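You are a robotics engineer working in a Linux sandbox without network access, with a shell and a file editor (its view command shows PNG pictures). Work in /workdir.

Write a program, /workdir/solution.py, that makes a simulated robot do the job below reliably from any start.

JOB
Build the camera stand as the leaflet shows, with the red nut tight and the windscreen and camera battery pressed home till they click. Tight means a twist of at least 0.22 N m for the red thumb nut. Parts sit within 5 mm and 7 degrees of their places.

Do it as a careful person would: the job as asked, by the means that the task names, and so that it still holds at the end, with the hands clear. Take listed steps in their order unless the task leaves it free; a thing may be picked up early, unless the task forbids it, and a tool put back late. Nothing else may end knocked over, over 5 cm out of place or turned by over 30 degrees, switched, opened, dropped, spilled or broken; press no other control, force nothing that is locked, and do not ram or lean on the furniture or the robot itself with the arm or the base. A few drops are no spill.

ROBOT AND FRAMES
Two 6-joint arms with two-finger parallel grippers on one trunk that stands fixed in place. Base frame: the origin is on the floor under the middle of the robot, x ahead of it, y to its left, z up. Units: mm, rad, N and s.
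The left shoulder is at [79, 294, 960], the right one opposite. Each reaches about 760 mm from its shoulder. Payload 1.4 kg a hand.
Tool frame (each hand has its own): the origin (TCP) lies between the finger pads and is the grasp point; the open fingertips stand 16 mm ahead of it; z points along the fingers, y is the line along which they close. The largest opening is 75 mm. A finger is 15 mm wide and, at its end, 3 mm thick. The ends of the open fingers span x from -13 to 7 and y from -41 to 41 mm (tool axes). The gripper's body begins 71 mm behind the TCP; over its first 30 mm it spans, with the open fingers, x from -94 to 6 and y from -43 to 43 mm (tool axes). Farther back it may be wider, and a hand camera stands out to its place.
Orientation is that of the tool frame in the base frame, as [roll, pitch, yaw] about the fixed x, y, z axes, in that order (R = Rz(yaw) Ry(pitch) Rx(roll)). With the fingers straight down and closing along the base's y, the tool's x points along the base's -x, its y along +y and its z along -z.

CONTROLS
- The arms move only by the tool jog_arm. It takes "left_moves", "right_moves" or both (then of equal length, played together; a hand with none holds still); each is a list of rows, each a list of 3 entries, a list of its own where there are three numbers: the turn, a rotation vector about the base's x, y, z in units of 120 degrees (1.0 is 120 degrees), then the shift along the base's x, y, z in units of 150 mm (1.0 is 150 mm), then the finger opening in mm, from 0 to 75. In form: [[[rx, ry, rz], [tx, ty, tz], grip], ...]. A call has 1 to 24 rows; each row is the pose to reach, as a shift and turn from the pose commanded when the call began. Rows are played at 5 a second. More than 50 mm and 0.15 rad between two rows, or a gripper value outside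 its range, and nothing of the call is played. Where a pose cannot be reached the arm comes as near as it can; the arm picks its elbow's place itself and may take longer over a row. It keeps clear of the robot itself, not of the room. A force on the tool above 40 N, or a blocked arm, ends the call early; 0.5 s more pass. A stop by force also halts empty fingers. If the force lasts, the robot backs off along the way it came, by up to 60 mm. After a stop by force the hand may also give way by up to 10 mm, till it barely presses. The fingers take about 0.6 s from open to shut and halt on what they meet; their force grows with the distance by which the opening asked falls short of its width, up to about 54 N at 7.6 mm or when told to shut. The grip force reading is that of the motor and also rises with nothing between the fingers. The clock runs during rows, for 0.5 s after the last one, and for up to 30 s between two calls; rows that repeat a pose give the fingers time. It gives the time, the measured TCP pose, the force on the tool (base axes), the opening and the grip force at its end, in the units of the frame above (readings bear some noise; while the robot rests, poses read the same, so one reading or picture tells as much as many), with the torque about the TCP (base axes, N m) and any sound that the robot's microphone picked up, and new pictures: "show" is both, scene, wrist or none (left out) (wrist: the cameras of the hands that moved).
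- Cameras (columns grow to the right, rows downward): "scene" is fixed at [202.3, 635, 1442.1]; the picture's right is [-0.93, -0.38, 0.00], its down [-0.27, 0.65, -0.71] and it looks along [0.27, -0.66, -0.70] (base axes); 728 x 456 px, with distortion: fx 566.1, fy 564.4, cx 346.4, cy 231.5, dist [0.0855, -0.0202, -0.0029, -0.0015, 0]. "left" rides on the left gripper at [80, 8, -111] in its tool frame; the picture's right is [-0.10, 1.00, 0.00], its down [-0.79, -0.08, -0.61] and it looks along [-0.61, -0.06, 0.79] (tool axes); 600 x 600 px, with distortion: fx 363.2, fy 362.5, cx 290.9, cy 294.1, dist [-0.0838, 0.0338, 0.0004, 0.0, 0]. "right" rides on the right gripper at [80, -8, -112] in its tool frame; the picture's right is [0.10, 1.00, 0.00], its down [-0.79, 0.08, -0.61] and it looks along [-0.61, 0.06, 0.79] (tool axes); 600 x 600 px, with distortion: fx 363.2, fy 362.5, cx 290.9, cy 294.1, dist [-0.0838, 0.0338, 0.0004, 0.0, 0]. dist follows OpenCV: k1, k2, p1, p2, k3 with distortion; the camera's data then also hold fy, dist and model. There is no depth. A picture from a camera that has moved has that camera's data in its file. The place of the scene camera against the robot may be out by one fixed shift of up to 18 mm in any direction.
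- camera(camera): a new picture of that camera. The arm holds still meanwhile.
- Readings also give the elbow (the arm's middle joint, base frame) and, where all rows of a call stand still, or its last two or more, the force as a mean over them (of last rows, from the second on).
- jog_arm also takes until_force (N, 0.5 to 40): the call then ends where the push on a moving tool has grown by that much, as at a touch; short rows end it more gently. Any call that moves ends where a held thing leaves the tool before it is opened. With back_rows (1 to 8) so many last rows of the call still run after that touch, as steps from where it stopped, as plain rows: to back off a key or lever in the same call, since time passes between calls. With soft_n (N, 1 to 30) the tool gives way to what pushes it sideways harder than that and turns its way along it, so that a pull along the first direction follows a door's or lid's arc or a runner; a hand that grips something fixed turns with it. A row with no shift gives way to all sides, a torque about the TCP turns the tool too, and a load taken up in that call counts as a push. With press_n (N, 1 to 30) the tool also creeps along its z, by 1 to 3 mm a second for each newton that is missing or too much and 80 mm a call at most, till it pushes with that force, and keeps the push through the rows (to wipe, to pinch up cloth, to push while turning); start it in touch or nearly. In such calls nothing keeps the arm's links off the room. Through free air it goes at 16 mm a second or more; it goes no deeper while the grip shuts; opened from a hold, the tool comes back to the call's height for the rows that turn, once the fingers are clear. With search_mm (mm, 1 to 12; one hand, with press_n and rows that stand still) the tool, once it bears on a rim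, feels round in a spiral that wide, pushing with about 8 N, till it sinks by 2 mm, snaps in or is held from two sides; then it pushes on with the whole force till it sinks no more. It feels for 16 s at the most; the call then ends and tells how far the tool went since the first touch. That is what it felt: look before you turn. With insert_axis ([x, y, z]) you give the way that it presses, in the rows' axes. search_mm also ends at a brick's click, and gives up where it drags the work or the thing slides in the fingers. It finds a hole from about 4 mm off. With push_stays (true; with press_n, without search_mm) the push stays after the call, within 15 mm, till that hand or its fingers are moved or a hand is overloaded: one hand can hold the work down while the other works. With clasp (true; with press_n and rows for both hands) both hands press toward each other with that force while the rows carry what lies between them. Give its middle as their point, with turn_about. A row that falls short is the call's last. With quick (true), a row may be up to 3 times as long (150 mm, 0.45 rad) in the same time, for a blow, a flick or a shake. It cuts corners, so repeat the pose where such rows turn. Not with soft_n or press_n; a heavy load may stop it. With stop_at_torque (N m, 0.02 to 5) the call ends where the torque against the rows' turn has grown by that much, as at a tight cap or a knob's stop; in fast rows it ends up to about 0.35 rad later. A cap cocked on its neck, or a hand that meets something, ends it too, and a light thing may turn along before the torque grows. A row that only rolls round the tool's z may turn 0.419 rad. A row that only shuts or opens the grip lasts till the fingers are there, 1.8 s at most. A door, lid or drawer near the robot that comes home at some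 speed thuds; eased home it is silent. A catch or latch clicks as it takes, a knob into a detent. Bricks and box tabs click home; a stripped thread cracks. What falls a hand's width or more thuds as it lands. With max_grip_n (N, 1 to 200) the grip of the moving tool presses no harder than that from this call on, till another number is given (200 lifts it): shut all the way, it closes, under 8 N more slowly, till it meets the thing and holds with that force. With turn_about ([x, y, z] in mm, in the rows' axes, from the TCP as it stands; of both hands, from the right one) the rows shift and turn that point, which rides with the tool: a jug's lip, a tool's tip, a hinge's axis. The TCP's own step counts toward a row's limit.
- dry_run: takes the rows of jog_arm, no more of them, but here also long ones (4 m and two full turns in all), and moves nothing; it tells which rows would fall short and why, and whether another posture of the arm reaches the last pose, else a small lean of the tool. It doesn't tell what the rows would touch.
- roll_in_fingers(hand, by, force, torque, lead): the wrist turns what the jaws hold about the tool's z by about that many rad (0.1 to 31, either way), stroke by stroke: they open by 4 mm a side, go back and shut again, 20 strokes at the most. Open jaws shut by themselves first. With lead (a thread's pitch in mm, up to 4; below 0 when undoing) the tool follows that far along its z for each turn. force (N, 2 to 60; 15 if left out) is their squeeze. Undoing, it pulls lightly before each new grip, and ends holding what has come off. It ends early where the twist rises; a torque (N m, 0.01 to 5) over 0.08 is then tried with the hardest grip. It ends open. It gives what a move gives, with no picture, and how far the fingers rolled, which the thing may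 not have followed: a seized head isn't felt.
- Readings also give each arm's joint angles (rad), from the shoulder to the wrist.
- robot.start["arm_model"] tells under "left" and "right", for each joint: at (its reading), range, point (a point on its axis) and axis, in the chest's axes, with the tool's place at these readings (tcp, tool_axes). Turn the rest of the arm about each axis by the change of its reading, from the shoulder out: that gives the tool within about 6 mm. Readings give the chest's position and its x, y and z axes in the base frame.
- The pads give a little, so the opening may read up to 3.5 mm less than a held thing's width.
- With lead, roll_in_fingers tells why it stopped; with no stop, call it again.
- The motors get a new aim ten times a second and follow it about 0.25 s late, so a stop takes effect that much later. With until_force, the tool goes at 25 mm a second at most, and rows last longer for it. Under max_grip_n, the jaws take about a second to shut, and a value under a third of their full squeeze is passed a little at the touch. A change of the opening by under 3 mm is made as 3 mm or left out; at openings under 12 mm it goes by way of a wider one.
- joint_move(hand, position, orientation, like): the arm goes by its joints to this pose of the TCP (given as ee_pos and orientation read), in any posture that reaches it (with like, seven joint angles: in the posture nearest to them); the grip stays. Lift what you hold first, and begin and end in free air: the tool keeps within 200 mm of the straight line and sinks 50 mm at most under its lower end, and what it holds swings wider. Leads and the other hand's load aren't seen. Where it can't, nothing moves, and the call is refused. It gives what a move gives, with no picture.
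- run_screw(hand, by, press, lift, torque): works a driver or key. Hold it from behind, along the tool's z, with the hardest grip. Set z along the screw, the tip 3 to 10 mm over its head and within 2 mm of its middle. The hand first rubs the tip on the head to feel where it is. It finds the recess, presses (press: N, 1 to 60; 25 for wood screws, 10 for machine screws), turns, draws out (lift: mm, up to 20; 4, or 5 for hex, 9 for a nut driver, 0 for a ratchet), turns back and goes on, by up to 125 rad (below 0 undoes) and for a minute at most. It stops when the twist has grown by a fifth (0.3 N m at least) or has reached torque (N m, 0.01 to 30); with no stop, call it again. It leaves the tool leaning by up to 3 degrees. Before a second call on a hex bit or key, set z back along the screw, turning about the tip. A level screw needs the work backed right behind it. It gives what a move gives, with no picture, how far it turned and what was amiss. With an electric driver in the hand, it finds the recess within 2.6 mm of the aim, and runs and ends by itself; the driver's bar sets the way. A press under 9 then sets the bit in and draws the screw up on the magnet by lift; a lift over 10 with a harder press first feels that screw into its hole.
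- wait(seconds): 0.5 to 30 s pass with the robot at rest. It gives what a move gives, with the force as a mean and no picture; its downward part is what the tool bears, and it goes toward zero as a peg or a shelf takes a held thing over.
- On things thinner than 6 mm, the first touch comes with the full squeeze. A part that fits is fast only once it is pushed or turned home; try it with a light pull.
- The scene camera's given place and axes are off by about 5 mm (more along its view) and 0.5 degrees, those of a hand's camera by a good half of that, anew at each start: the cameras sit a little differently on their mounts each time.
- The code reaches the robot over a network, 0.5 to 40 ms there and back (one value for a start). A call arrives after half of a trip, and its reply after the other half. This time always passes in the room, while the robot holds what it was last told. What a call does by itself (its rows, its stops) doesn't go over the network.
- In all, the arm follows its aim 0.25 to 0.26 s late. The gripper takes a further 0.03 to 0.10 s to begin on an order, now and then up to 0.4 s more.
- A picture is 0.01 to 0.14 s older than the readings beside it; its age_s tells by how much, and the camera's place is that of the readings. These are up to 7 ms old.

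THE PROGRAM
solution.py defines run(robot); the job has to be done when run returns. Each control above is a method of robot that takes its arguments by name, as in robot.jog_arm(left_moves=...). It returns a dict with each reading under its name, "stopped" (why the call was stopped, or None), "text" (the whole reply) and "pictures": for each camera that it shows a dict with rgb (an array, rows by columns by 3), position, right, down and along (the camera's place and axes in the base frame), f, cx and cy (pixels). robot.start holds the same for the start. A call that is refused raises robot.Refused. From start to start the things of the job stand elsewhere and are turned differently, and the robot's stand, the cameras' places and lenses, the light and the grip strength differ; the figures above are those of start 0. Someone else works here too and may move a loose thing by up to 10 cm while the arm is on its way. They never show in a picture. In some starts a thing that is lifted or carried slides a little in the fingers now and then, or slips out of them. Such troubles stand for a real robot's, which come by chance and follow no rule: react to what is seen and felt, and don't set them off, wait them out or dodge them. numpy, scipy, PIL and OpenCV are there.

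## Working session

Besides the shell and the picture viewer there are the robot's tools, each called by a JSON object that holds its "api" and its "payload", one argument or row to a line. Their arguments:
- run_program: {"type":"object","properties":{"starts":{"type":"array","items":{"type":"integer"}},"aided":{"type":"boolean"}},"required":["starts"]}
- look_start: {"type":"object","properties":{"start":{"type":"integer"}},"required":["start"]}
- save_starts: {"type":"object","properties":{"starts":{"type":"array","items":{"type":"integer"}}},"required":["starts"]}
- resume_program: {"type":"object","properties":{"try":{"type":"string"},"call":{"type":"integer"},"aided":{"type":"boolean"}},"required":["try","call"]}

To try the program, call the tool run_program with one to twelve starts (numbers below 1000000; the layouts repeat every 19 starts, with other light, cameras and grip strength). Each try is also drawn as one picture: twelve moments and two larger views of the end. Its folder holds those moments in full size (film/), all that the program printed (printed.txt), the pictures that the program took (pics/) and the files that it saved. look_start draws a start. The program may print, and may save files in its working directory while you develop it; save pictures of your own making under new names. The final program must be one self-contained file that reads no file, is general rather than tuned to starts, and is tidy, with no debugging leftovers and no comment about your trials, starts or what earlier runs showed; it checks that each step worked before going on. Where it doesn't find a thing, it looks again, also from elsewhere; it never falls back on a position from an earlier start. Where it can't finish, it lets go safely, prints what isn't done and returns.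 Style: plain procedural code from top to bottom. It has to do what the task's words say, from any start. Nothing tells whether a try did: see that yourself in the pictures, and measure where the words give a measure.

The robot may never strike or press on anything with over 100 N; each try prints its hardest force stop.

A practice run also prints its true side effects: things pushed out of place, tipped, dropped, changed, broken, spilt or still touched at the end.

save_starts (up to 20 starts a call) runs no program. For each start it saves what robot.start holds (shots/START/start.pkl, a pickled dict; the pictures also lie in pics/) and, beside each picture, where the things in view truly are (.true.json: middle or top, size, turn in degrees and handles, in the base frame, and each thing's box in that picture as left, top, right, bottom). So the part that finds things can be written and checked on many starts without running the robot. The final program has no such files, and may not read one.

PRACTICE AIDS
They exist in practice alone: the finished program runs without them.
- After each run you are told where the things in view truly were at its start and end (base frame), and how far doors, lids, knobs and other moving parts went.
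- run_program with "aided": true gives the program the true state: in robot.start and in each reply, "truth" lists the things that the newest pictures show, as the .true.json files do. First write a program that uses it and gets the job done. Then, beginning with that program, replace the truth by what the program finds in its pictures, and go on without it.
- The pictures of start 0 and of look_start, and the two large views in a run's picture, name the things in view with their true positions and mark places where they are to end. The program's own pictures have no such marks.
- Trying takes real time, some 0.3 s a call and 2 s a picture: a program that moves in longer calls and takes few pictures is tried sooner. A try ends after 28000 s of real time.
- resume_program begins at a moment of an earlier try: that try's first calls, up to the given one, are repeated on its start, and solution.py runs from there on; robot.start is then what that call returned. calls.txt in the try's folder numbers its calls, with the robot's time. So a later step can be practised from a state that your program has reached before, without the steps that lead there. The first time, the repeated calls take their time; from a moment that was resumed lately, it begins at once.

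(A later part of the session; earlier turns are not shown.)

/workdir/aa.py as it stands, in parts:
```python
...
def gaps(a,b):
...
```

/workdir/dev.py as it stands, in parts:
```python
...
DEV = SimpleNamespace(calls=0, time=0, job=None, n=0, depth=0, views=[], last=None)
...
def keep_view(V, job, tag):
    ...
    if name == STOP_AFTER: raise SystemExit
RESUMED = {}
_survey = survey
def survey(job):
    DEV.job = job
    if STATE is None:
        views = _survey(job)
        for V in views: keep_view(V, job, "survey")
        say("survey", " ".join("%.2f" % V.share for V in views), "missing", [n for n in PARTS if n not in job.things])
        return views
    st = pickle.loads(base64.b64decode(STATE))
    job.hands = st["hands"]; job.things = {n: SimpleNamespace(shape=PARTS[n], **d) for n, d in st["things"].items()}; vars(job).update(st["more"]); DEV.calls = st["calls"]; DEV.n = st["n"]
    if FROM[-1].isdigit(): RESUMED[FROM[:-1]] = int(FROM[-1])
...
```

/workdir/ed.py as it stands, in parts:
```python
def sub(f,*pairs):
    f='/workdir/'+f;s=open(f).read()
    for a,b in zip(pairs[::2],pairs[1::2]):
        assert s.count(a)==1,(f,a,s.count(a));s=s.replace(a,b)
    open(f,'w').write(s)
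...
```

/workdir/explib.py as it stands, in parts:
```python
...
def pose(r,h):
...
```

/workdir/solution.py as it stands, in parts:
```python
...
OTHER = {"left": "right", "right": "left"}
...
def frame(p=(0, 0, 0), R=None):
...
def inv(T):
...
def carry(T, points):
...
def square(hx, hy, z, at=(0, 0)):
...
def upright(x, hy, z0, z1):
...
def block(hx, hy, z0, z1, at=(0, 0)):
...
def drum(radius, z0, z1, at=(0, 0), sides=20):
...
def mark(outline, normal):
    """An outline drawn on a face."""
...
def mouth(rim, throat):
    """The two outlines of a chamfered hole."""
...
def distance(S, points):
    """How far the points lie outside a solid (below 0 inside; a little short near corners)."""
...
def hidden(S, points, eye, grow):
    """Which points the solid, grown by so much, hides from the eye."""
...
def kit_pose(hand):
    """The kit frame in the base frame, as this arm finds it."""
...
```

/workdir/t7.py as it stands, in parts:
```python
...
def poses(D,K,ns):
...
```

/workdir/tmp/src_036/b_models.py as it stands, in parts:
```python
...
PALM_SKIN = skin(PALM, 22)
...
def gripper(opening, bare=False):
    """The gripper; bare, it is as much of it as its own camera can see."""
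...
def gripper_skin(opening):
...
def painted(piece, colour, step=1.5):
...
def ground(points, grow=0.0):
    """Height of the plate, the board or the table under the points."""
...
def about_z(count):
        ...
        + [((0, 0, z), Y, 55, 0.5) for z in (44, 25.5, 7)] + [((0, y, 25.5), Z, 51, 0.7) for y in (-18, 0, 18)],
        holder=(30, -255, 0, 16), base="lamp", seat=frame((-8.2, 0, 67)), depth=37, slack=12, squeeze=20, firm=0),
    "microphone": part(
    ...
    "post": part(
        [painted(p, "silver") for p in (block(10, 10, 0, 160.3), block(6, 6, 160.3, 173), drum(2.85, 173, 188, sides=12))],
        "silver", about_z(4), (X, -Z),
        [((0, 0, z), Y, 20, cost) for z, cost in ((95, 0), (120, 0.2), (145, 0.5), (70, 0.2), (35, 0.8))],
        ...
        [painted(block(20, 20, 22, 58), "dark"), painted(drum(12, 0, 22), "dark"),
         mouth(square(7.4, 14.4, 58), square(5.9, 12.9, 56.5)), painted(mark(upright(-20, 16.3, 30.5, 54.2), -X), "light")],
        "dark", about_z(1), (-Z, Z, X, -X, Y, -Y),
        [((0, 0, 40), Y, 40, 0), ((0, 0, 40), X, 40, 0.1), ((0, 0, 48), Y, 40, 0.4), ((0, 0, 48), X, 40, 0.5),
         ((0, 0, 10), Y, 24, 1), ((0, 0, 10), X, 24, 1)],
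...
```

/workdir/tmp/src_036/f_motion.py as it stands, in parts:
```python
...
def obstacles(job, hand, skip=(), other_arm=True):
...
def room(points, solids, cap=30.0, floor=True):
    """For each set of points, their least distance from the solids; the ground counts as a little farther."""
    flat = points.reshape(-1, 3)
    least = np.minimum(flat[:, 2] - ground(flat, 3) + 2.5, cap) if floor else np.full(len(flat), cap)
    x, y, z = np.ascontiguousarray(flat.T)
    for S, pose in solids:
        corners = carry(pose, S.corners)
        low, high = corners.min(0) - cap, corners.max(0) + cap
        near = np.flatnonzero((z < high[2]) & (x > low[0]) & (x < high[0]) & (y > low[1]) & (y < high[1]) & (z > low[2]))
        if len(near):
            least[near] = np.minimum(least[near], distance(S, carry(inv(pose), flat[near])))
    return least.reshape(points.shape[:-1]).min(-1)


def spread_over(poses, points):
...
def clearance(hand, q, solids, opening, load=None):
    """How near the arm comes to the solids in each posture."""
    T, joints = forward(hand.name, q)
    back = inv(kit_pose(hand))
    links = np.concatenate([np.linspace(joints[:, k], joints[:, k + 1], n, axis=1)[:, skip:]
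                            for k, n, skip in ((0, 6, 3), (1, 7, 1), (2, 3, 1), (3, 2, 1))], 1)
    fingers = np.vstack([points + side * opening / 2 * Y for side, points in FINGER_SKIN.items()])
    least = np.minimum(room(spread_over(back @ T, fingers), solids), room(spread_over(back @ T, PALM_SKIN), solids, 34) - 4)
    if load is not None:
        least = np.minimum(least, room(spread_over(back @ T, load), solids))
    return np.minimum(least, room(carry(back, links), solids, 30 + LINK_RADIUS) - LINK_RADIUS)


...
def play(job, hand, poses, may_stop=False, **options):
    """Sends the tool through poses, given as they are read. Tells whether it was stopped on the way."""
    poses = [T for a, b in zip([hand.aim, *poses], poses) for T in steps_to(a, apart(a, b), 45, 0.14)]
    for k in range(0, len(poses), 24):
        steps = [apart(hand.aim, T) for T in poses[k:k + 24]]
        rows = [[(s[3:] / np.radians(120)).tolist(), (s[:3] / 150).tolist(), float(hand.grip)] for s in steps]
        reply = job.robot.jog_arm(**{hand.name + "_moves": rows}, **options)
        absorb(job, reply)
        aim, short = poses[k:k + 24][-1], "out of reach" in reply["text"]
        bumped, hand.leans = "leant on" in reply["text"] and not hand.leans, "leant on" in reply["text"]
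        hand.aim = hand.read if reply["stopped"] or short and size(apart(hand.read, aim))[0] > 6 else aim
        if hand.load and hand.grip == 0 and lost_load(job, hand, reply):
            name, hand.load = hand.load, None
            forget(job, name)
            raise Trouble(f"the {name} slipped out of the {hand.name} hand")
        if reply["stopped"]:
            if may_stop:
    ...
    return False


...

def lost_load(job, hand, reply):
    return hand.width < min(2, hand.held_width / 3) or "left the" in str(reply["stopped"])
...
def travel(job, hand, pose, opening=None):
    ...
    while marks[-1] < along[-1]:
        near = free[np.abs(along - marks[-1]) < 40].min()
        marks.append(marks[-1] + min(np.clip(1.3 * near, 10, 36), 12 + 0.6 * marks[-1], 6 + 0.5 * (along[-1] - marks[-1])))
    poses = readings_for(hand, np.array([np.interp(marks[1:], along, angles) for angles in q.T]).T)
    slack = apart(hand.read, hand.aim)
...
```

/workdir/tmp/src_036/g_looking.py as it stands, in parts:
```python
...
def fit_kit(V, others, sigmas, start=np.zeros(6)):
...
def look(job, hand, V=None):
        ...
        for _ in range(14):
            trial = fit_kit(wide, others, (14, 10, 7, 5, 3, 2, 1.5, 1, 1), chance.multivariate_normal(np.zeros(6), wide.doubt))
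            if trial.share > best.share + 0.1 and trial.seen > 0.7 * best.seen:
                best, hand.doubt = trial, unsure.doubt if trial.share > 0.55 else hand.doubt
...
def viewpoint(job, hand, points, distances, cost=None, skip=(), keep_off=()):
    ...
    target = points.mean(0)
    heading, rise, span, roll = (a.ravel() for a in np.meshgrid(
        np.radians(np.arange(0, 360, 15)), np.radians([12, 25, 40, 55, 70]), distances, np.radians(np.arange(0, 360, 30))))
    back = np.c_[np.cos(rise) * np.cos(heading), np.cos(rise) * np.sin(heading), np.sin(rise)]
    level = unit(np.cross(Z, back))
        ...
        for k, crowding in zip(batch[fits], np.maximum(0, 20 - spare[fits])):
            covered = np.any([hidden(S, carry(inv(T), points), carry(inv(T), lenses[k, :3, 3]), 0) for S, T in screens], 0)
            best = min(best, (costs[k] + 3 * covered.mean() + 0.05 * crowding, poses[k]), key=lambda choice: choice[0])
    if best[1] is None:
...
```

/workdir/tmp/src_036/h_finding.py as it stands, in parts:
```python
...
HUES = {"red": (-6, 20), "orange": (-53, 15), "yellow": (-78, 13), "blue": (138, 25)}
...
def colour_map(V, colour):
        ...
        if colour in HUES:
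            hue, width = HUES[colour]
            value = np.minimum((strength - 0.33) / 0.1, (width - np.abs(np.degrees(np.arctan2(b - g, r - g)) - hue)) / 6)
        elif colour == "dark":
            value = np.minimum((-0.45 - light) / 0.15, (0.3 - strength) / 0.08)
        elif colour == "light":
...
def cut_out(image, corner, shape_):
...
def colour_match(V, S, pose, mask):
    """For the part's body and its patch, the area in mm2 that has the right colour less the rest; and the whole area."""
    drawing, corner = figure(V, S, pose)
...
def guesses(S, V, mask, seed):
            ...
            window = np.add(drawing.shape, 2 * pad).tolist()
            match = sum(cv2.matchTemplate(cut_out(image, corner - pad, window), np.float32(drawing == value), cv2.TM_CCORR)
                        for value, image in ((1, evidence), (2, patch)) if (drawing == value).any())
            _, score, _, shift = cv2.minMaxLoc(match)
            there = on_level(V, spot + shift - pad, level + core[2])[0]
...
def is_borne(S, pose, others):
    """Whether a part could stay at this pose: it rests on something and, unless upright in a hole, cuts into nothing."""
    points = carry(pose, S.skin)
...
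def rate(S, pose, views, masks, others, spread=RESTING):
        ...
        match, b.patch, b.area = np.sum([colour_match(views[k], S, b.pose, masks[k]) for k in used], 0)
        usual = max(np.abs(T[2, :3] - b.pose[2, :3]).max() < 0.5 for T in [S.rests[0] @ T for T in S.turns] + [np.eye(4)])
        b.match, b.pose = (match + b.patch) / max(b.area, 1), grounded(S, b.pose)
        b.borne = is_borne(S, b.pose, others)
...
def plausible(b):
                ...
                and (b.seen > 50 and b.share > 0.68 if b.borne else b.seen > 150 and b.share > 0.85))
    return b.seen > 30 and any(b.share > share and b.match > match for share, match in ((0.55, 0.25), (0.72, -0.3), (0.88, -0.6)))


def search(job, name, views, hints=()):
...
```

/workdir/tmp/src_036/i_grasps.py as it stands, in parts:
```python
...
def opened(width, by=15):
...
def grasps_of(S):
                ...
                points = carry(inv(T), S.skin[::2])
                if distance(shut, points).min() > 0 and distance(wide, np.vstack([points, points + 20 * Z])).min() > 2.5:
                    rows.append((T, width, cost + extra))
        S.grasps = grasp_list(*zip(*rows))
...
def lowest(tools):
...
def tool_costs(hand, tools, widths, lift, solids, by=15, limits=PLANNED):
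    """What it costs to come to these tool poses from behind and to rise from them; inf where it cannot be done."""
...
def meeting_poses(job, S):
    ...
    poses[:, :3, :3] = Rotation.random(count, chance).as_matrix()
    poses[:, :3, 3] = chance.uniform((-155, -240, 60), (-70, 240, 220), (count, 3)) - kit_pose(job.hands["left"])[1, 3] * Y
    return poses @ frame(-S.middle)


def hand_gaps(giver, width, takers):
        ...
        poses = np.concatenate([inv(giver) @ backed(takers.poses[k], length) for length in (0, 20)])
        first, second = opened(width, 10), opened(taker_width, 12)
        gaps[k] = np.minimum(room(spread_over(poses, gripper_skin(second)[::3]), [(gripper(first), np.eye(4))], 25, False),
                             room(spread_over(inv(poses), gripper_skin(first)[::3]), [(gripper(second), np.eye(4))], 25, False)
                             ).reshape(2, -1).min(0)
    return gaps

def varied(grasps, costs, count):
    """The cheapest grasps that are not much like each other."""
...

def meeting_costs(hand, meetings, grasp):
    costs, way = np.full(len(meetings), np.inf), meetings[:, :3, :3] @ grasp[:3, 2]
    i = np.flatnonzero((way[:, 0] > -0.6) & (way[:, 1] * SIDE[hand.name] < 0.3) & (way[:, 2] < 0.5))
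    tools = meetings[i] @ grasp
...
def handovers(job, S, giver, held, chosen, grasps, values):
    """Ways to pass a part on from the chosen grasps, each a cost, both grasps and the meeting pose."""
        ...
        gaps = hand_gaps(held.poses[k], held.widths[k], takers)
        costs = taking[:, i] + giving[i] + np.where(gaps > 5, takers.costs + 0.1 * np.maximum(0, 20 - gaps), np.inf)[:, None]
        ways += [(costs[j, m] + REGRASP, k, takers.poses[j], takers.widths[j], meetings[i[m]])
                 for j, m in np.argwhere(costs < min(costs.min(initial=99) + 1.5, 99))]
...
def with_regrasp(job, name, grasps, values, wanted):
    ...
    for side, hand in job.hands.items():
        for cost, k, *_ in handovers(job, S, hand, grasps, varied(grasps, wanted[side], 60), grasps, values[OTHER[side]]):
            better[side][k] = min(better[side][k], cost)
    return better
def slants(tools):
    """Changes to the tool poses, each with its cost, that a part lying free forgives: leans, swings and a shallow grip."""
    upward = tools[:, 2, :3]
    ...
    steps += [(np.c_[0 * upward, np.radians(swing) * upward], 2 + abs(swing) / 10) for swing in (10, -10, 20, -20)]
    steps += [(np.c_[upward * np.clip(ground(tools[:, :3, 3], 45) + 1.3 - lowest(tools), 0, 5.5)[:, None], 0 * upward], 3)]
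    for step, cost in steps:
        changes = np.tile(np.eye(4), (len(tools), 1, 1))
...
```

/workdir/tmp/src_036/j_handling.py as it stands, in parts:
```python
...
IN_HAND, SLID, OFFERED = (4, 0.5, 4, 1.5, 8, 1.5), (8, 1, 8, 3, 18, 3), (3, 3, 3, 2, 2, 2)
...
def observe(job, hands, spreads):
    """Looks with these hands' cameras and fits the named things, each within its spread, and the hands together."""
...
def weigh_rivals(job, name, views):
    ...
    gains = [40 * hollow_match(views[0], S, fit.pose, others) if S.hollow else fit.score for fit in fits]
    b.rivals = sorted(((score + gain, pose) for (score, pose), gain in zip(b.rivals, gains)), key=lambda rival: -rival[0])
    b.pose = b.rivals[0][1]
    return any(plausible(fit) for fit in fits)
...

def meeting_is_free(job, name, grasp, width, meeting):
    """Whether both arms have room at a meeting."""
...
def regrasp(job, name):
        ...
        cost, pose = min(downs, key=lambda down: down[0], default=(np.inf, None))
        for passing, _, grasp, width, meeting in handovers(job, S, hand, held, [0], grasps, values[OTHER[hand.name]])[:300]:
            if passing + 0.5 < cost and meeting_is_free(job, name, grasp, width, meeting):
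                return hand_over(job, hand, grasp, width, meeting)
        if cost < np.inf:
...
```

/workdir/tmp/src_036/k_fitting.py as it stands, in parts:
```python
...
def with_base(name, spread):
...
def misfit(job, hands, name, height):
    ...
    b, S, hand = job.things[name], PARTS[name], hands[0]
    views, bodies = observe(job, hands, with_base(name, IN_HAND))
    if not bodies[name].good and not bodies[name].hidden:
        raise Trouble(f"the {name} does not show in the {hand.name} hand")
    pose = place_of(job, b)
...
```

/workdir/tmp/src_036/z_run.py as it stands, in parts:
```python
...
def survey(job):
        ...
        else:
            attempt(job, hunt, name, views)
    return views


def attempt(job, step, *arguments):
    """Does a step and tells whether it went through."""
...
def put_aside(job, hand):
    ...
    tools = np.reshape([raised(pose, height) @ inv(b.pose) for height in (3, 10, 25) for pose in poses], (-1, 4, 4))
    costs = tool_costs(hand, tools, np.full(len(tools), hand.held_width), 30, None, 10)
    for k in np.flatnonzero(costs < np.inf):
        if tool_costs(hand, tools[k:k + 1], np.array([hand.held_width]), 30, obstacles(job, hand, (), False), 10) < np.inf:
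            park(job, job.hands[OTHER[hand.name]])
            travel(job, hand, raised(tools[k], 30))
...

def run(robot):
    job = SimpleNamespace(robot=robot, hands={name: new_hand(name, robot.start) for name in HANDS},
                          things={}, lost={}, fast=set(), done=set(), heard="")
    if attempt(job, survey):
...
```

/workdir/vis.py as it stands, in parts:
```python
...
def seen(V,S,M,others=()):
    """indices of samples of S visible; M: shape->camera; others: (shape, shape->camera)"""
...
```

```bash
cd /workdir && cat > tmp/e.py <<'E'
import sys; sys.path.insert(0,'/workdir')
from ed import *
sub('src/b_models.py',
'''        [painted(p, "silver") for p in (block(10, 10, 0, 160.3), block(6, 6, 160.3, 173), drum(2.85, 173, 188, sides=12))],
        "silver", about_z(4), (X, -Z),''',
'''        [painted(block(10, 10, 0, 160.3), "silver"), painted(block(6, 6, 160.3, 173), "silver"),
         painted(drum(2.85, 173, 188, sides=12), "silver")], "silver", about_z(4), (X, -Z),''',
'''         mouth(square(7.4, 14.4, 58), square(5.9, 12.9, 56.5)), painted(mark(upright(-20, 16.3, 30.5, 54.2), -X), "light")],
''','''         mouth(square(7.4, 14.4, 58), square(5.9, 12.9, 56.5)),
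         painted(mark(upright(-20, 16.3, 30.5, 54.2), -X), "light")],
''',
'''seat=frame((-8.2, 0, 67)), depth=37, slack=12, squeeze=20, firm=0),''',
'''seat=frame((-8.2, 0, 67)), depth=37, slack=12, squeeze=20, firm=0,
        play=(4, 8)),''')
sub('src/f_motion.py',
'''        near = np.flatnonzero((z < high[2]) & (x > low[0]) & (x < high[0]) & (y > low[1]) & (y < high[1]) & (z > low[2]))
''','''        near = np.flatnonzero((x > low[0]) & (x < high[0]) & (y > low[1]) & (y < high[1])
                              & (z > low[2]) & (z < high[2]))
''',
'''    least = np.minimum(room(spread_over(back @ T, fingers), solids), room(spread_over(back @ T, PALM_SKIN), solids, 34) - 4)
''','''    least = np.minimum(room(spread_over(back @ T, fingers), solids),
                       room(spread_over(back @ T, PALM_SKIN), solids, 34) - 4)
''',
'''        near = free[np.abs(along - marks[-1]) < 40].min()
        marks.append(marks[-1] + min(np.clip(1.3 * near, 10, 36), 12 + 0.6 * marks[-1], 6 + 0.5 * (along[-1] - marks[-1])))
''','''        near, gone, to_go = free[np.abs(along - marks[-1]) < 40].min(), marks[-1], along[-1] - marks[-1]
        marks.append(gone + min(np.clip(1.3 * near, 10, 36), 12 + 0.6 * gone, 6 + 0.5 * to_go))
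''',
'lost_load(job, hand, reply):\n            name','lost_load(hand, reply):\n            name','def lost_load(job, hand, reply)','def lost_load(hand, reply)')
sub('src/g_looking.py',
'''            trial = fit_kit(wide, others, (14, 10, 7, 5, 3, 2, 1.5, 1, 1), chance.multivariate_normal(np.zeros(6), wide.doubt))
''','''            start = chance.multivariate_normal(np.zeros(6), wide.doubt)
            trial = fit_kit(wide, others, (14, 10, 7, 5, 3, 2, 1.5, 1, 1), start)
''',
'''    heading, rise, span, roll = (a.ravel() for a in np.meshgrid(
        np.radians(np.arange(0, 360, 15)), np.radians([12, 25, 40, 55, 70]), distances, np.radians(np.arange(0, 360, 30))))
''','''    headings, rolls = np.radians(np.arange(0, 360, 15)), np.radians(np.arange(0, 360, 30))
    heading, rise, span, roll = (a.ravel() for a in np.meshgrid(
        headings, np.radians([12, 25, 40, 55, 70]), distances, rolls))
''',
'''            covered = np.any([hidden(S, carry(inv(T), points), carry(inv(T), lenses[k, :3, 3]), 0) for S, T in screens], 0)
''','''            eye = lenses[k, :3, 3]
            covered = np.any([hidden(S, carry(inv(T), points), carry(inv(T), eye), 0) for S, T in screens], 0)
''')
sub('src/h_finding.py',
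'''            hue, width = HUES[colour]
            value = np.minimum((strength - 0.33) / 0.1, (width - np.abs(np.degrees(np.arctan2(b - g, r - g)) - hue)) / 6)
''','''            hue, width = HUES[colour]
            off_hue = np.abs(np.degrees(np.arctan2(b - g, r - g)) - hue)
            value = np.minimum((strength - 0.33) / 0.1, (width - off_hue) / 6)
''',
'''    """For the part's body and its patch, the area in mm2 that has the right colour less the rest; and the whole area."""''',
'''    """For the part's body and its patch, the area (mm2) of the right colour less the rest; and the whole area."""''',
'''            match = sum(cv2.matchTemplate(cut_out(image, corner - pad, window), np.float32(drawing == value), cv2.TM_CCORR)
                        for value, image in ((1, evidence), (2, patch)) if (drawing == value).any())
''','''            stencils = ((np.float32(drawing == 1), evidence), (np.float32(drawing == 2), patch))
            match = sum(cv2.matchTemplate(cut_out(image, corner - pad, window), stencil, cv2.TM_CCORR)
                        for stencil, image in stencils if stencil.any())
''',
'''    """Whether a part could stay at this pose: it rests on something and, unless upright in a hole, cuts into nothing."""''',
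'''    """Whether a part could stay at this pose: it rests on something and cuts into nothing but a hole's walls."""''',
'''        usual = max(np.abs(T[2, :3] - b.pose[2, :3]).max() < 0.5 for T in [S.rests[0] @ T for T in S.turns] + [np.eye(4)])
''','''        usual_poses = [np.eye(4)] + [S.rests[0] @ T for T in S.turns]
        usual = any(np.abs(T[2, :3] - b.pose[2, :3]).max() < 0.5 for T in usual_poses)
''',
'''    return b.seen > 30 and any(b.share > share and b.match > match for share, match in ((0.55, 0.25), (0.72, -0.3), (0.88, -0.6)))
''','''    return b.seen > 30 and any(b.share > share and b.match > match
                               for share, match in ((0.55, 0.25), (0.72, -0.3), (0.88, -0.6)))
''')
sub('src/i_grasps.py',
'''                if distance(shut, points).min() > 0 and distance(wide, np.vstack([points, points + 20 * Z])).min() > 2.5:
''','''                passed = np.vstack([points, points + 20 * Z])
                if distance(shut, points).min() > 0 and distance(wide, passed).min() > 2.5:
''',
'''    poses[:, :3, 3] = chance.uniform((-155, -240, 60), (-70, 240, 220), (count, 3)) - kit_pose(job.hands["left"])[1, 3] * Y
''','''    poses[:, :3, 3] = chance.uniform((-155, -240, 60), (-70, 240, 220), (count, 3))
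    poses[:, 1, 3] -= kit_pose(job.hands["left"])[1, 3]
''',
'''        first, second = opened(width, 10), opened(taker_width, 12)
        gaps[k] = np.minimum(room(spread_over(poses, gripper_skin(second)[::3]), [(gripper(first), np.eye(4))], 25, False),
                             room(spread_over(inv(poses), gripper_skin(first)[::3]), [(gripper(second), np.eye(4))], 25, False)
                             ).reshape(2, -1).min(0)
''','''        first, second = opened(width, 10), opened(taker_width, 12)
        both_ways = [room(spread_over(T, gripper_skin(one)[::3]), [(gripper(other), np.eye(4))], 25, False)
                     for T, one, other in ((poses, second, first), (inv(poses), first, second))]
        gaps[k] = np.reshape(both_ways, (4, -1)).min(0)
''',
'''def meeting_costs(hand, meetings, grasp):
''','''def meeting_costs(hand, meetings, grasp):
    """What it costs a hand to hold a part with this grasp at each of the meeting poses."""
''',
'''        costs = taking[:, i] + giving[i] + np.where(gaps > 5, takers.costs + 0.1 * np.maximum(0, 20 - gaps), np.inf)[:, None]
''','''        crowding = np.where(gaps > 5, 0.1 * np.maximum(0, 20 - gaps), np.inf)
        costs = taking[:, i] + giving[i] + (takers.costs + crowding)[:, None]
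''',
'''        for cost, k, *_ in handovers(job, S, hand, grasps, varied(grasps, wanted[side], 60), grasps, values[OTHER[side]]):
''','''        chosen = varied(grasps, wanted[side], 60)
        for cost, k, *_ in handovers(job, S, hand, grasps, chosen, grasps, values[OTHER[side]]):
''',
'''    """Changes to the tool poses, each with its cost, that a part lying free forgives: leans, swings and a shallow grip."""''',
'''    """Changes to tool poses that a part lying free forgives, each with its cost: leans, swings, a shallow grip."""''',
'''    steps += [(np.c_[upward * np.clip(ground(tools[:, :3, 3], 45) + 1.3 - lowest(tools), 0, 5.5)[:, None], 0 * upward], 3)]
''','''    rise = np.clip(ground(tools[:, :3, 3], 45) + 1.3 - lowest(tools), 0, 5.5)
    steps += [(np.c_[upward * rise[:, None], 0 * upward], 3)]
''')
sub('src/j_handling.py',
'''    b.rivals = sorted(((score + gain, pose) for (score, pose), gain in zip(b.rivals, gains)), key=lambda rival: -rival[0])
''','''    b.rivals = [(score + gain, pose) for (score, pose), gain in zip(b.rivals, gains)]
    b.rivals.sort(key=lambda rival: -rival[0])
''',
'def meeting_is_free(job, name, grasp, width, meeting)','def meeting_is_free(job, name, grasp, meeting)',
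'''        for passing, _, grasp, width, meeting in handovers(job, S, hand, held, [0], grasps, values[OTHER[hand.name]])[:300]:
            if passing + 0.5 < cost and meeting_is_free(job, name, grasp, width, meeting):
''','''        ways = handovers(job, S, hand, held, [0], grasps, values[OTHER[hand.name]])
        for passing, _, grasp, width, meeting in ways[:300]:
            if passing + 0.5 < cost and meeting_is_free(job, name, grasp, meeting):
''')
sub('src/k_fitting.py',
'''    views, bodies = observe(job, hands, with_base(name, IN_HAND))
    if not bodies[name].good and not bodies[name].hidden:
''','''    seen = observe(job, hands, with_base(name, IN_HAND))[1][name]
    if not seen.good and not seen.hidden:
''')
sub('src/z_run.py',
'''            attempt(job, hunt, name, views)
    return views
''','''            attempt(job, hunt, name, views)
''',
'''    costs = tool_costs(hand, tools, np.full(len(tools), hand.held_width), 30, None, 10)
    for k in np.flatnonzero(costs < np.inf):
        if tool_costs(hand, tools[k:k + 1], np.array([hand.held_width]), 30, obstacles(job, hand, (), False), 10) < np.inf:
''','''    widths, solids = np.full(len(tools), hand.held_width), obstacles(job, hand, (), False)
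    for k in np.flatnonzero(tool_costs(hand, tools, widths, 30, None, 10) < np.inf):
        if tool_costs(hand, tools[[k]], widths[[k]], 30, solids, 10)[0] < np.inf:
''',
'''def run(robot):
''','''def run(robot):
    """Builds the stand, frees the hands and tells how far it got."""
''')
sub('dev.py','''        views = _survey(job)
        for V in views: keep_view(V, job, "survey")
''','''        DEV.views = []; _survey(job); views = DEV.views
        for V in views: keep_view(V, job, "survey")
''','''RESUMED = {}
''','''RESUMED = {}
_search = search
def search(job, name, views, hints=()):
    if not DEV.views: DEV.views = list(views)
    return _search(job, name, views, hints)
''')
E
python tmp/e.py && python mk.py final=1 && python lint.py && grep -n "open(\|pickle\|import" solution.py
```

```text
unused global run
attrs never read set()
no docstring []
6:from copy import copy
7:from functools import cache
8:from itertools import product
9:from types import SimpleNamespace
11:import cv2
12:import numpy as np
13:from scipy.linalg import block_diag
14:from scipy.spatial.transform import Rotation
```

{"api": "run_program", "payload": {
  "starts": [74,75,76,77,78,79,80,81,82,83,84,85]
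}}

```text
start 74: the program ran to its end; ended at 1188 s after 473 calls; force stops 0; side effects: none; picture: runs/038_start74/film.png
truly, at the start (base frame, mm): silver post middle [553.0, 125.0, 839.0], turned -90.0 degrees; blue camera arm middle [497.0, 185.0, 755.0], turned 0.0 degrees; black camera middle [289.0, 42.0, 774.0], turned 11.0 degrees; small lamp middle [578.0, -230.0, 757.0], turned 177.0 degrees; white diffuser middle [478.0, -305.0, 770.0], turned -90.0 degrees; silver microphone middle [568.0, -320.0, 789.0], turned -90.0 degrees; red thumb nut middle [302.0, 101.0, 756.0], turned -36.0 degrees; yellow camera battery middle [565.0, -387.0, 746.0], turned 90.0 degrees; orange windscreen middle [459.0, -222.0, 759.0], turned 148.0 degrees; stand plate middle [448.0, -50.0, 767.0], turned -90.0 degrees; grey kit board middle [458.0, -50.0, 755.0], turned -90.0 degrees; stand leaflet middle [750.0, -108.0, 873.0], turned -92.0 degrees
truly, at the end (base frame, mm): silver post middle [509.0, -50.0, 847.0], turned -90.0 degrees; blue camera arm middle [463.0, -50.0, 923.0], turned -91.0 degrees; black camera middle [428.0, -49.0, 933.0], turned -91.0 degrees; small lamp middle [509.0, 26.0, 805.0], turned -90.0 degrees; white diffuser middle [502.0, 26.0, 845.0], turned -90.0 degrees; silver microphone middle [510.0, -126.0, 797.0], turned -89.0 degrees; red thumb nut middle [507.0, -50.0, 939.0], turned -4.0 degrees; yellow camera battery middle [427.0, -49.0, 959.0], turned -91.0 degrees; orange windscreen middle [510.0, -126.0, 836.0], turned 32.0 degrees
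mount: the lamp slipped out of the right hand
mount: the arm slipped out of the right hand
The camera stand is built.

start 75: the program ran to its end; ended at 1029 s after 416 calls; force stops 0; side effects: none; picture: runs/038_start75/film.png
truly, at the start (base frame, mm): silver post middle [603.0, 175.0, 839.0], turned -90.0 degrees; blue camera arm middle [504.0, 239.0, 755.0], turned 155.0 degrees; black camera middle [372.0, -71.0, 774.0], turned -18.0 degrees; small lamp middle [638.0, 65.0, 757.0], turned -23.0 degrees; white diffuser middle [528.0, -255.0, 770.0], turned -90.0 degrees; silver microphone middle [618.0, -270.0, 789.0], turned -90.0 degrees; red thumb nut middle [542.0, 138.0, 756.0], turned -102.0 degrees; yellow camera battery middle [478.0, -209.0, 751.0], turned 34.0 degrees; orange windscreen middle [361.0, -173.0, 759.0], turned 150.0 degrees; stand plate middle [498.0, 0.0, 767.0], turned -90.0 degrees; grey kit board middle [508.0, 0.0, 755.0], turned -90.0 degrees
truly, at the end (base frame, mm): silver post middle [559.0, 0.0, 847.0], turned -90.0 degrees; blue camera arm middle [513.0, 0.0, 923.0], turned -90.0 degrees; black camera middle [477.0, -1.0, 933.0], turned -90.0 degrees; small lamp middle [560.0, 76.0, 805.0], turned -90.0 degrees; white diffuser middle [554.0, 76.0, 845.0], turned -90.0 degrees; silver microphone middle [560.0, -76.0, 797.0], turned -75.0 degrees; red thumb nut middle [557.0, 0.0, 939.0], turned -113.0 degrees; yellow camera battery middle [477.0, -1.0, 959.0], turned 90.0 degrees; orange windscreen middle [560.0, -76.0, 836.0], turned 43.0 degrees
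The camera stand is built.

start 76: the program ran to its end; ended at 1013 s after 408 calls; force stops 0; side effects: none; picture: runs/038_start76/film.png
truly, at the start (base frame, mm): silver post middle [603.0, 175.0, 839.0], turned -90.0 degrees; blue camera arm middle [506.0, 303.0, 755.0], turned -9.0 degrees; black camera middle [357.0, 54.0, 774.0], turned 93.0 degrees; small lamp middle [638.0, -52.0, 757.0], turned 3.0 degrees; white diffuser middle [528.0, -255.0, 770.0], turned -90.0 degrees; silver microphone middle [618.0, -270.0, 789.0], turned -90.0 degrees; red thumb nut middle [419.0, 189.0, 756.0], turned -26.0 degrees; yellow camera battery middle [570.0, -352.0, 746.0], turned -163.0 degrees; orange windscreen middle [337.0, -110.0, 760.0], turned -77.0 degrees; stand plate middle [498.0, 0.0, 767.0], turned -90.0 degrees; grey kit board middle [508.0, 0.0, 755.0], turned -90.0 degrees
truly, at the end (base frame, mm): silver post middle [559.0, 0.0, 847.0], turned -90.0 degrees; blue camera arm middle [513.0, 0.0, 923.0], turned -90.0 degrees; black camera middle [478.0, 1.0, 933.0], turned -90.0 degrees; small lamp middle [559.0, 76.0, 805.0], turned -90.0 degrees; white diffuser middle [553.0, 76.0, 845.0], turned -90.0 degrees; silver microphone middle [560.0, -76.0, 797.0], turned -89.0 degrees; red thumb nut middle [557.0, 0.0, 939.0], turned -22.0 degrees; yellow camera battery middle [478.0, 1.0, 959.0], turned 90.0 degrees; orange windscreen middle [560.0, -76.0, 836.0], turned 154.0 degrees
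The camera stand is built.

start 77: the program ran to its end; ended at 969 s after 409 calls; force stops 0; side effects: none; picture: runs/038_start77/film.png
truly, at the start (base frame, mm): silver post middle [553.0, 175.0, 839.0], turned -90.0 degrees; blue camera arm middle [508.0, 363.0, 753.0], turned -172.0 degrees; black camera middle [395.0, -182.0, 775.0], turned -6.0 degrees; small lamp middle [587.0, -120.0, 757.0], turned 35.0 degrees; white diffuser middle [478.0, -255.0, 770.0], turned -90.0 degrees; silver microphone middle [568.0, -270.0, 789.0], turned -90.0 degrees; red thumb nut middle [304.0, 15.0, 756.0], turned 109.0 degrees; yellow camera battery middle [455.0, -325.0, 748.0], turned -77.0 degrees; orange windscreen middle [314.0, -86.0, 759.0], turned -120.0 degrees; stand plate middle [448.0, 0.0, 767.0], turned -90.0 degrees; grey kit board middle [458.0, 0.0, 755.0], turned -90.0 degrees
truly, at the end (base frame, mm): silver post middle [509.0, 0.0, 847.0], turned -90.0 degrees; blue camera arm middle [463.0, 0.0, 923.0], turned -90.0 degrees; black camera middle [427.0, 1.0, 933.0], turned -90.0 degrees; small lamp middle [510.0, 76.0, 805.0], turned -91.0 degrees; white diffuser middle [503.0, 76.0, 845.0], turned -91.0 degrees; silver microphone middle [510.0, -76.0, 797.0], turned -85.0 degrees; red thumb nut middle [507.0, 1.0, 939.0], turned 123.0 degrees; yellow camera battery middle [427.0, 1.0, 959.0], turned -90.0 degrees; orange windscreen middle [510.0, -76.0, 836.0], turned 90.0 degrees
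mount: the lamp slipped out of the right hand
mount: the arm slipped out of the left hand
mount: the battery is not where it was
The camera stand is built.

start 78: the program ran to its end; ended at 915 s after 388 calls; force stops 0; side effects: none; picture: runs/038_start78/film.png
truly, at the start (base frame, mm): silver post middle [603.0, 275.0, 839.0], turned -90.0 degrees; blue camera arm middle [577.0, 376.0, 755.0], turned -173.0 degrees; black camera middle [363.0, -56.0, 774.0], turned -101.0 degrees; small lamp middle [635.0, -12.0, 757.0], turned -26.0 degrees; white diffuser middle [528.0, -155.0, 770.0], turned -90.0 degrees; silver microphone middle [618.0, -170.0, 789.0], turned -90.0 degrees; red thumb nut middle [357.0, 239.0, 756.0], turned -43.0 degrees; yellow camera battery middle [498.0, -289.0, 746.0], turned 54.0 degrees; orange windscreen middle [364.0, 110.0, 759.0], turned 1.0 degrees; stand plate middle [498.0, 100.0, 767.0], turned -90.0 degrees; grey kit board middle [508.0, 100.0, 755.0], turned -90.0 degrees
truly, at the end (base frame, mm): silver post middle [559.0, 100.0, 847.0], turned -90.0 degrees; blue camera arm middle [513.0, 100.0, 923.0], turned -90.0 degrees; black camera middle [477.0, 100.0, 933.0], turned -91.0 degrees; small lamp middle [559.0, 176.0, 805.0], turned -90.0 degrees; white diffuser middle [553.0, 177.0, 845.0], turned -90.0 degrees; silver microphone middle [560.0, 24.0, 797.0], turned -58.0 degrees; red thumb nut middle [557.0, 100.0, 939.0], turned -32.0 degrees; yellow camera battery middle [477.0, 100.0, 959.0], turned 89.0 degrees; orange windscreen middle [560.0, 24.0, 836.0], turned 45.0 degrees
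The camera stand is built.

start 79: the program ran to its end; ended at 1024 s after 441 calls; force stops 0; side effects: none; picture: runs/038_start79/film.png
truly, at the start (base frame, mm): silver post middle [553.0, 275.0, 839.0], turned -90.0 degrees; blue camera arm middle [398.0, 380.0, 755.0], turned 92.0 degrees; black camera middle [392.0, -80.0, 775.0], turned 61.0 degrees; small lamp middle [569.0, 120.0, 757.0], turned 150.0 degrees; white diffuser middle [478.0, -155.0, 770.0], turned -90.0 degrees; silver microphone middle [568.0, -170.0, 789.0], turned -90.0 degrees; red thumb nut middle [427.0, 247.0, 756.0], turned 136.0 degrees; yellow camera battery middle [562.0, -276.0, 746.0], turned 118.0 degrees; orange windscreen middle [293.0, 59.0, 759.0], turned -147.0 degrees; stand plate middle [448.0, 100.0, 767.0], turned -90.0 degrees; grey kit board middle [458.0, 100.0, 755.0], turned -90.0 degrees
truly, at the end (base frame, mm): silver post middle [509.0, 101.0, 847.0], turned -90.0 degrees; blue camera arm middle [463.0, 101.0, 923.0], turned -90.0 degrees; black camera middle [427.0, 101.0, 933.0], turned -91.0 degrees; small lamp middle [509.0, 176.0, 805.0], turned -90.0 degrees; white diffuser middle [503.0, 176.0, 845.0], turned -89.0 degrees; silver microphone middle [510.0, 24.0, 797.0], turned -90.0 degrees; red thumb nut middle [507.0, 101.0, 939.0], turned 120.0 degrees; yellow camera battery middle [427.0, 102.0, 960.0], turned -91.0 degrees; orange windscreen middle [510.0, 24.0, 836.0], turned -179.0 degrees; stand plate middle [448.0, 100.0, 767.0], turned -90.0 degrees
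mount: the arm is not where it was
mount: the arm slipped out of the left hand
The camera stand is built.

start 80: the program ran to its end; ended at 922 s after 394 calls; force stops 0; side effects: none; picture: runs/038_start80/film.png
truly, at the start (base frame, mm): silver post middle [553.0, 225.0, 839.0], turned -90.0 degrees; blue camera arm middle [476.0, 265.0, 755.0], turned -12.0 degrees; black camera middle [305.0, 123.0, 774.0], turned 52.0 degrees; small lamp middle [570.0, -60.0, 757.0], turned 79.0 degrees; white diffuser middle [478.0, -205.0, 770.0], turned -90.0 degrees; silver microphone middle [568.0, -220.0, 789.0], turned -90.0 degrees; red thumb nut middle [298.0, 224.0, 756.0], turned -122.0 degrees; yellow camera battery middle [376.0, -258.0, 751.0], turned 32.0 degrees; orange windscreen middle [326.0, -70.0, 759.0], turned -60.0 degrees; stand plate middle [448.0, 50.0, 767.0], turned -90.0 degrees; grey kit board middle [458.0, 50.0, 755.0], turned -90.0 degrees; stand leaflet middle [745.0, 53.0, 873.0], turned -91.0 degrees
truly, at the end (base frame, mm): silver post middle [509.0, 50.0, 847.0], turned -90.0 degrees; blue camera arm middle [463.0, 50.0, 923.0], turned -90.0 degrees; black camera middle [428.0, 50.0, 933.0], turned -91.0 degrees; small lamp middle [510.0, 126.0, 805.0], turned -92.0 degrees; white diffuser middle [503.0, 126.0, 845.0], turned -93.0 degrees; silver microphone middle [510.0, -26.0, 797.0], turned -74.0 degrees; red thumb nut middle [507.0, 50.0, 939.0], turned -137.0 degrees; yellow camera battery middle [427.0, 50.0, 959.0], turned 89.0 degrees; orange windscreen middle [510.0, -26.0, 836.0], turned 45.0 degrees
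mount: the right hand did not get hold of the battery
The camera stand is built.

start 81: the program ran to its end; ended at 886 s after 380 calls; force stops 0; side effects: none; picture: runs/038_start81/film.png
truly, at the start (base frame, mm): silver post middle [603.0, 125.0, 839.0], turned -90.0 degrees; blue camera arm middle [553.0, 254.0, 755.0], turned 141.0 degrees; black camera middle [441.0, -211.0, 775.0], turned -26.0 degrees; small lamp middle [603.0, -230.0, 797.0], turned -90.0 degrees; white diffuser middle [528.0, -305.0, 770.0], turned -90.0 degrees; silver microphone middle [618.0, -320.0, 789.0], turned -90.0 degrees; red thumb nut middle [373.0, -107.0, 756.0], turned -105.0 degrees; yellow camera battery middle [464.0, -341.0, 751.0], turned 153.0 degrees; orange windscreen middle [354.0, -227.0, 759.0], turned -57.0 degrees; stand plate middle [498.0, -50.0, 767.0], turned -90.0 degrees; grey kit board middle [508.0, -50.0, 755.0], turned -90.0 degrees
truly, at the end (base frame, mm): silver post middle [559.0, -50.0, 847.0], turned -90.0 degrees; blue camera arm middle [513.0, -50.0, 923.0], turned -91.0 degrees; black camera middle [477.0, -50.0, 933.0], turned -92.0 degrees; small lamp middle [559.0, 26.0, 805.0], turned -91.0 degrees; white diffuser middle [553.0, 26.0, 845.0], turned -91.0 degrees; silver microphone middle [560.0, -126.0, 797.0], turned -43.0 degrees; red thumb nut middle [557.0, -50.0, 939.0], turned -130.0 degrees; yellow camera battery middle [477.0, -50.0, 959.0], turned -93.0 degrees; orange windscreen middle [560.0, -126.0, 836.0], turned -179.0 degrees
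The camera stand is built.

start 82: the program ran to its end; ended at 895 s after 372 calls; force stops 0; side effects: none; picture: runs/038_start82/film.png
truly, at the start (base frame, mm): silver post middle [553.0, 275.0, 839.0], turned -90.0 degrees; blue camera arm middle [408.0, 429.0, 754.0], turned -172.0 degrees; black camera middle [291.0, 38.0, 774.0], turned -161.0 degrees; small lamp middle [594.0, 152.0, 757.0], turned -13.0 degrees; white diffuser middle [478.0, -155.0, 770.0], turned -90.0 degrees; silver microphone middle [568.0, -170.0, 789.0], turned -90.0 degrees; red thumb nut middle [300.0, 191.0, 756.0], turned -31.0 degrees; yellow camera battery middle [369.0, -220.0, 749.0], turned 46.0 degrees; orange windscreen middle [299.0, 104.0, 759.0], turned 86.0 degrees; stand plate middle [448.0, 100.0, 767.0], turned -90.0 degrees; grey kit board middle [458.0, 100.0, 755.0], turned -90.0 degrees; stand leaflet middle [738.0, 100.0, 873.0], turned -90.0 degrees
truly, at the end (base frame, mm): silver post middle [509.0, 100.0, 847.0], turned -90.0 degrees; blue camera arm middle [463.0, 100.0, 923.0], turned -90.0 degrees; black camera middle [427.0, 100.0, 933.0], turned -90.0 degrees; small lamp middle [509.0, 176.0, 805.0], turned -89.0 degrees; white diffuser middle [503.0, 176.0, 845.0], turned -89.0 degrees; silver microphone middle [510.0, 24.0, 797.0], turned -89.0 degrees; red thumb nut middle [507.0, 100.0, 939.0], turned -45.0 degrees; yellow camera battery middle [427.0, 100.0, 959.0], turned 90.0 degrees; orange windscreen middle [510.0, 24.0, 836.0], turned 43.0 degrees
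The camera stand is built.

start 83: the program ran to its end; ended at 880 s after 365 calls; force stops 0; side effects: none; picture: runs/038_start83/film.png
truly, at the start (base frame, mm): silver post middle [553.0, 275.0, 839.0], turned -90.0 degrees; blue camera arm middle [421.0, 281.0, 755.0], turned -123.0 degrees; black camera middle [318.0, 63.0, 774.0], turned -115.0 degrees; small lamp middle [581.0, -29.0, 757.0], turned 49.0 degrees; white diffuser middle [478.0, -155.0, 770.0], turned -90.0 degrees; silver microphone middle [568.0, -170.0, 789.0], turned -90.0 degrees; red thumb nut middle [289.0, 131.0, 756.0], turned -81.0 degrees; yellow camera battery middle [420.0, -141.0, 751.0], turned 24.0 degrees; orange windscreen middle [323.0, -2.0, 759.0], turned 106.0 degrees; stand plate middle [448.0, 100.0, 767.0], turned -90.0 degrees; grey kit board middle [458.0, 100.0, 755.0], turned -90.0 degrees
truly, at the end (base frame, mm): silver post middle [509.0, 100.0, 847.0], turned -90.0 degrees; blue camera arm middle [463.0, 100.0, 923.0], turned -90.0 degrees; black camera middle [427.0, 100.0, 933.0], turned -91.0 degrees; small lamp middle [510.0, 176.0, 805.0], turned -89.0 degrees; white diffuser middle [503.0, 176.0, 845.0], turned -89.0 degrees; silver microphone middle [510.0, 24.0, 797.0], turned -89.0 degrees; red thumb nut middle [507.0, 100.0, 939.0], turned -70.0 degrees; yellow camera battery middle [427.0, 100.0, 959.0], turned 88.0 degrees; orange windscreen middle [510.0, 24.0, 836.0], turned 147.0 degrees; stand plate middle [448.0, 100.0, 767.0], turned -90.0 degrees
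The camera stand is built.

start 84: the program ran to its end; ended at 1078 s after 437 calls; force stops 0; side effects: none; picture: runs/038_start84/film.png
truly, at the start (base frame, mm): silver post middle [603.0, 325.0, 839.0], turned -90.0 degrees; blue camera arm middle [598.0, 417.0, 755.0], turned 115.0 degrees; black camera middle [459.0, -27.0, 774.0], turned -115.0 degrees; small lamp middle [694.0, 71.0, 773.0], turned -180.0 degrees; white diffuser middle [528.0, -105.0, 770.0], turned -90.0 degrees; silver microphone middle [618.0, -120.0, 789.0], turned -90.0 degrees; red thumb nut middle [370.0, -3.0, 756.0], turned 158.0 degrees; yellow camera battery middle [379.0, -154.0, 751.0], turned 95.0 degrees; orange windscreen middle [350.0, 61.0, 759.0], turned -171.0 degrees; stand plate middle [498.0, 150.0, 767.0], turned -90.0 degrees; grey kit board middle [508.0, 150.0, 755.0], turned -90.0 degrees
truly, at the end (base frame, mm): silver post middle [559.0, 150.0, 847.0], turned -90.0 degrees; blue camera arm middle [513.0, 150.0, 923.0], turned -90.0 degrees; black camera middle [478.0, 150.0, 933.0], turned -90.0 degrees; small lamp middle [560.0, 226.0, 805.0], turned -90.0 degrees; white diffuser middle [553.0, 226.0, 845.0], turned -90.0 degrees; silver microphone middle [560.0, 74.0, 797.0], turned -90.0 degrees; red thumb nut middle [557.0, 150.0, 939.0], turned 125.0 degrees; yellow camera battery middle [477.0, 150.0, 959.0], turned -89.0 degrees; orange windscreen middle [560.0, 74.0, 836.0], turned -167.0 degrees; stand plate middle [498.0, 150.0, 767.0], turned -90.0 degrees; grey kit board middle [508.0, 150.0, 755.0], turned -90.0 degrees
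mount: no regrasp leads the camera to its place
mount: no regrasp leads the camera to its place
The camera stand is built.

start 85: the program ran to its end; ended at 1107 s after 440 calls; force stops 0; side effects: none; picture: runs/038_start85/film.png
truly, at the start (base frame, mm): silver post middle [553.0, 325.0, 839.0], turned -90.0 degrees; blue camera arm middle [458.0, 424.0, 755.0], turned -87.0 degrees; black camera middle [308.0, -7.0, 774.0], turned -172.0 degrees; small lamp middle [591.0, 236.0, 757.0], turned 168.0 degrees; white diffuser middle [478.0, -105.0, 770.0], turned -90.0 degrees; silver microphone middle [568.0, -120.0, 789.0], turned -90.0 degrees; red thumb nut middle [278.0, 290.0, 751.0], turned -15.0 degrees; yellow camera battery middle [616.0, -120.0, 751.0], turned -18.0 degrees; orange windscreen middle [410.0, 292.0, 759.0], turned 68.0 degrees; stand plate middle [448.0, 150.0, 767.0], turned -90.0 degrees; grey kit board middle [458.0, 150.0, 755.0], turned -90.0 degrees
truly, at the end (base frame, mm): silver post middle [509.0, 150.0, 847.0], turned -90.0 degrees; blue camera arm middle [463.0, 150.0, 923.0], turned -90.0 degrees; black camera middle [428.0, 150.0, 933.0], turned -90.0 degrees; small lamp middle [510.0, 226.0, 805.0], turned -89.0 degrees; white diffuser middle [503.0, 226.0, 845.0], turned -89.0 degrees; red thumb nut middle [507.0, 150.0, 939.0], turned -8.0 degrees; yellow camera battery middle [428.0, 150.0, 959.0], turned 90.0 degrees; orange windscreen middle [510.0, 74.0, 836.0], turned 118.0 degrees; stand plate middle [448.0, 150.0, 767.0], turned -90.0 degrees; grey kit board middle [458.0, 150.0, 755.0], turned -90.0 degrees
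mount: the left hand did not get hold of the lamp
The camera stand is built.
```

```bash
cd /workdir && cp solution.py tmp/final_038.py && cp -r src tmp/src_038 && ls runs/038_start85 runs/038_start85/film && cat runs/038_start85/printed.txt && python -c "
from PIL import Image; im=Image.open('runs/038_start85/film.png'); print(im.size)"
```

```text
runs/038_start85:
calls.txt
film
film.png
pics
printed.txt
solution.py

runs/038_start85/film:
00_0s.png
01_32s.png
02_86s.png
03_176s.png
04_220s.png
05_274s.png
06_347s.png
07_447s.png
08_551s.png
09_729s.png
10_904s.png
11_1107s.png
mount: the left hand did not get hold of the lamp
The camera stand is built.
(1280, 1000)
```

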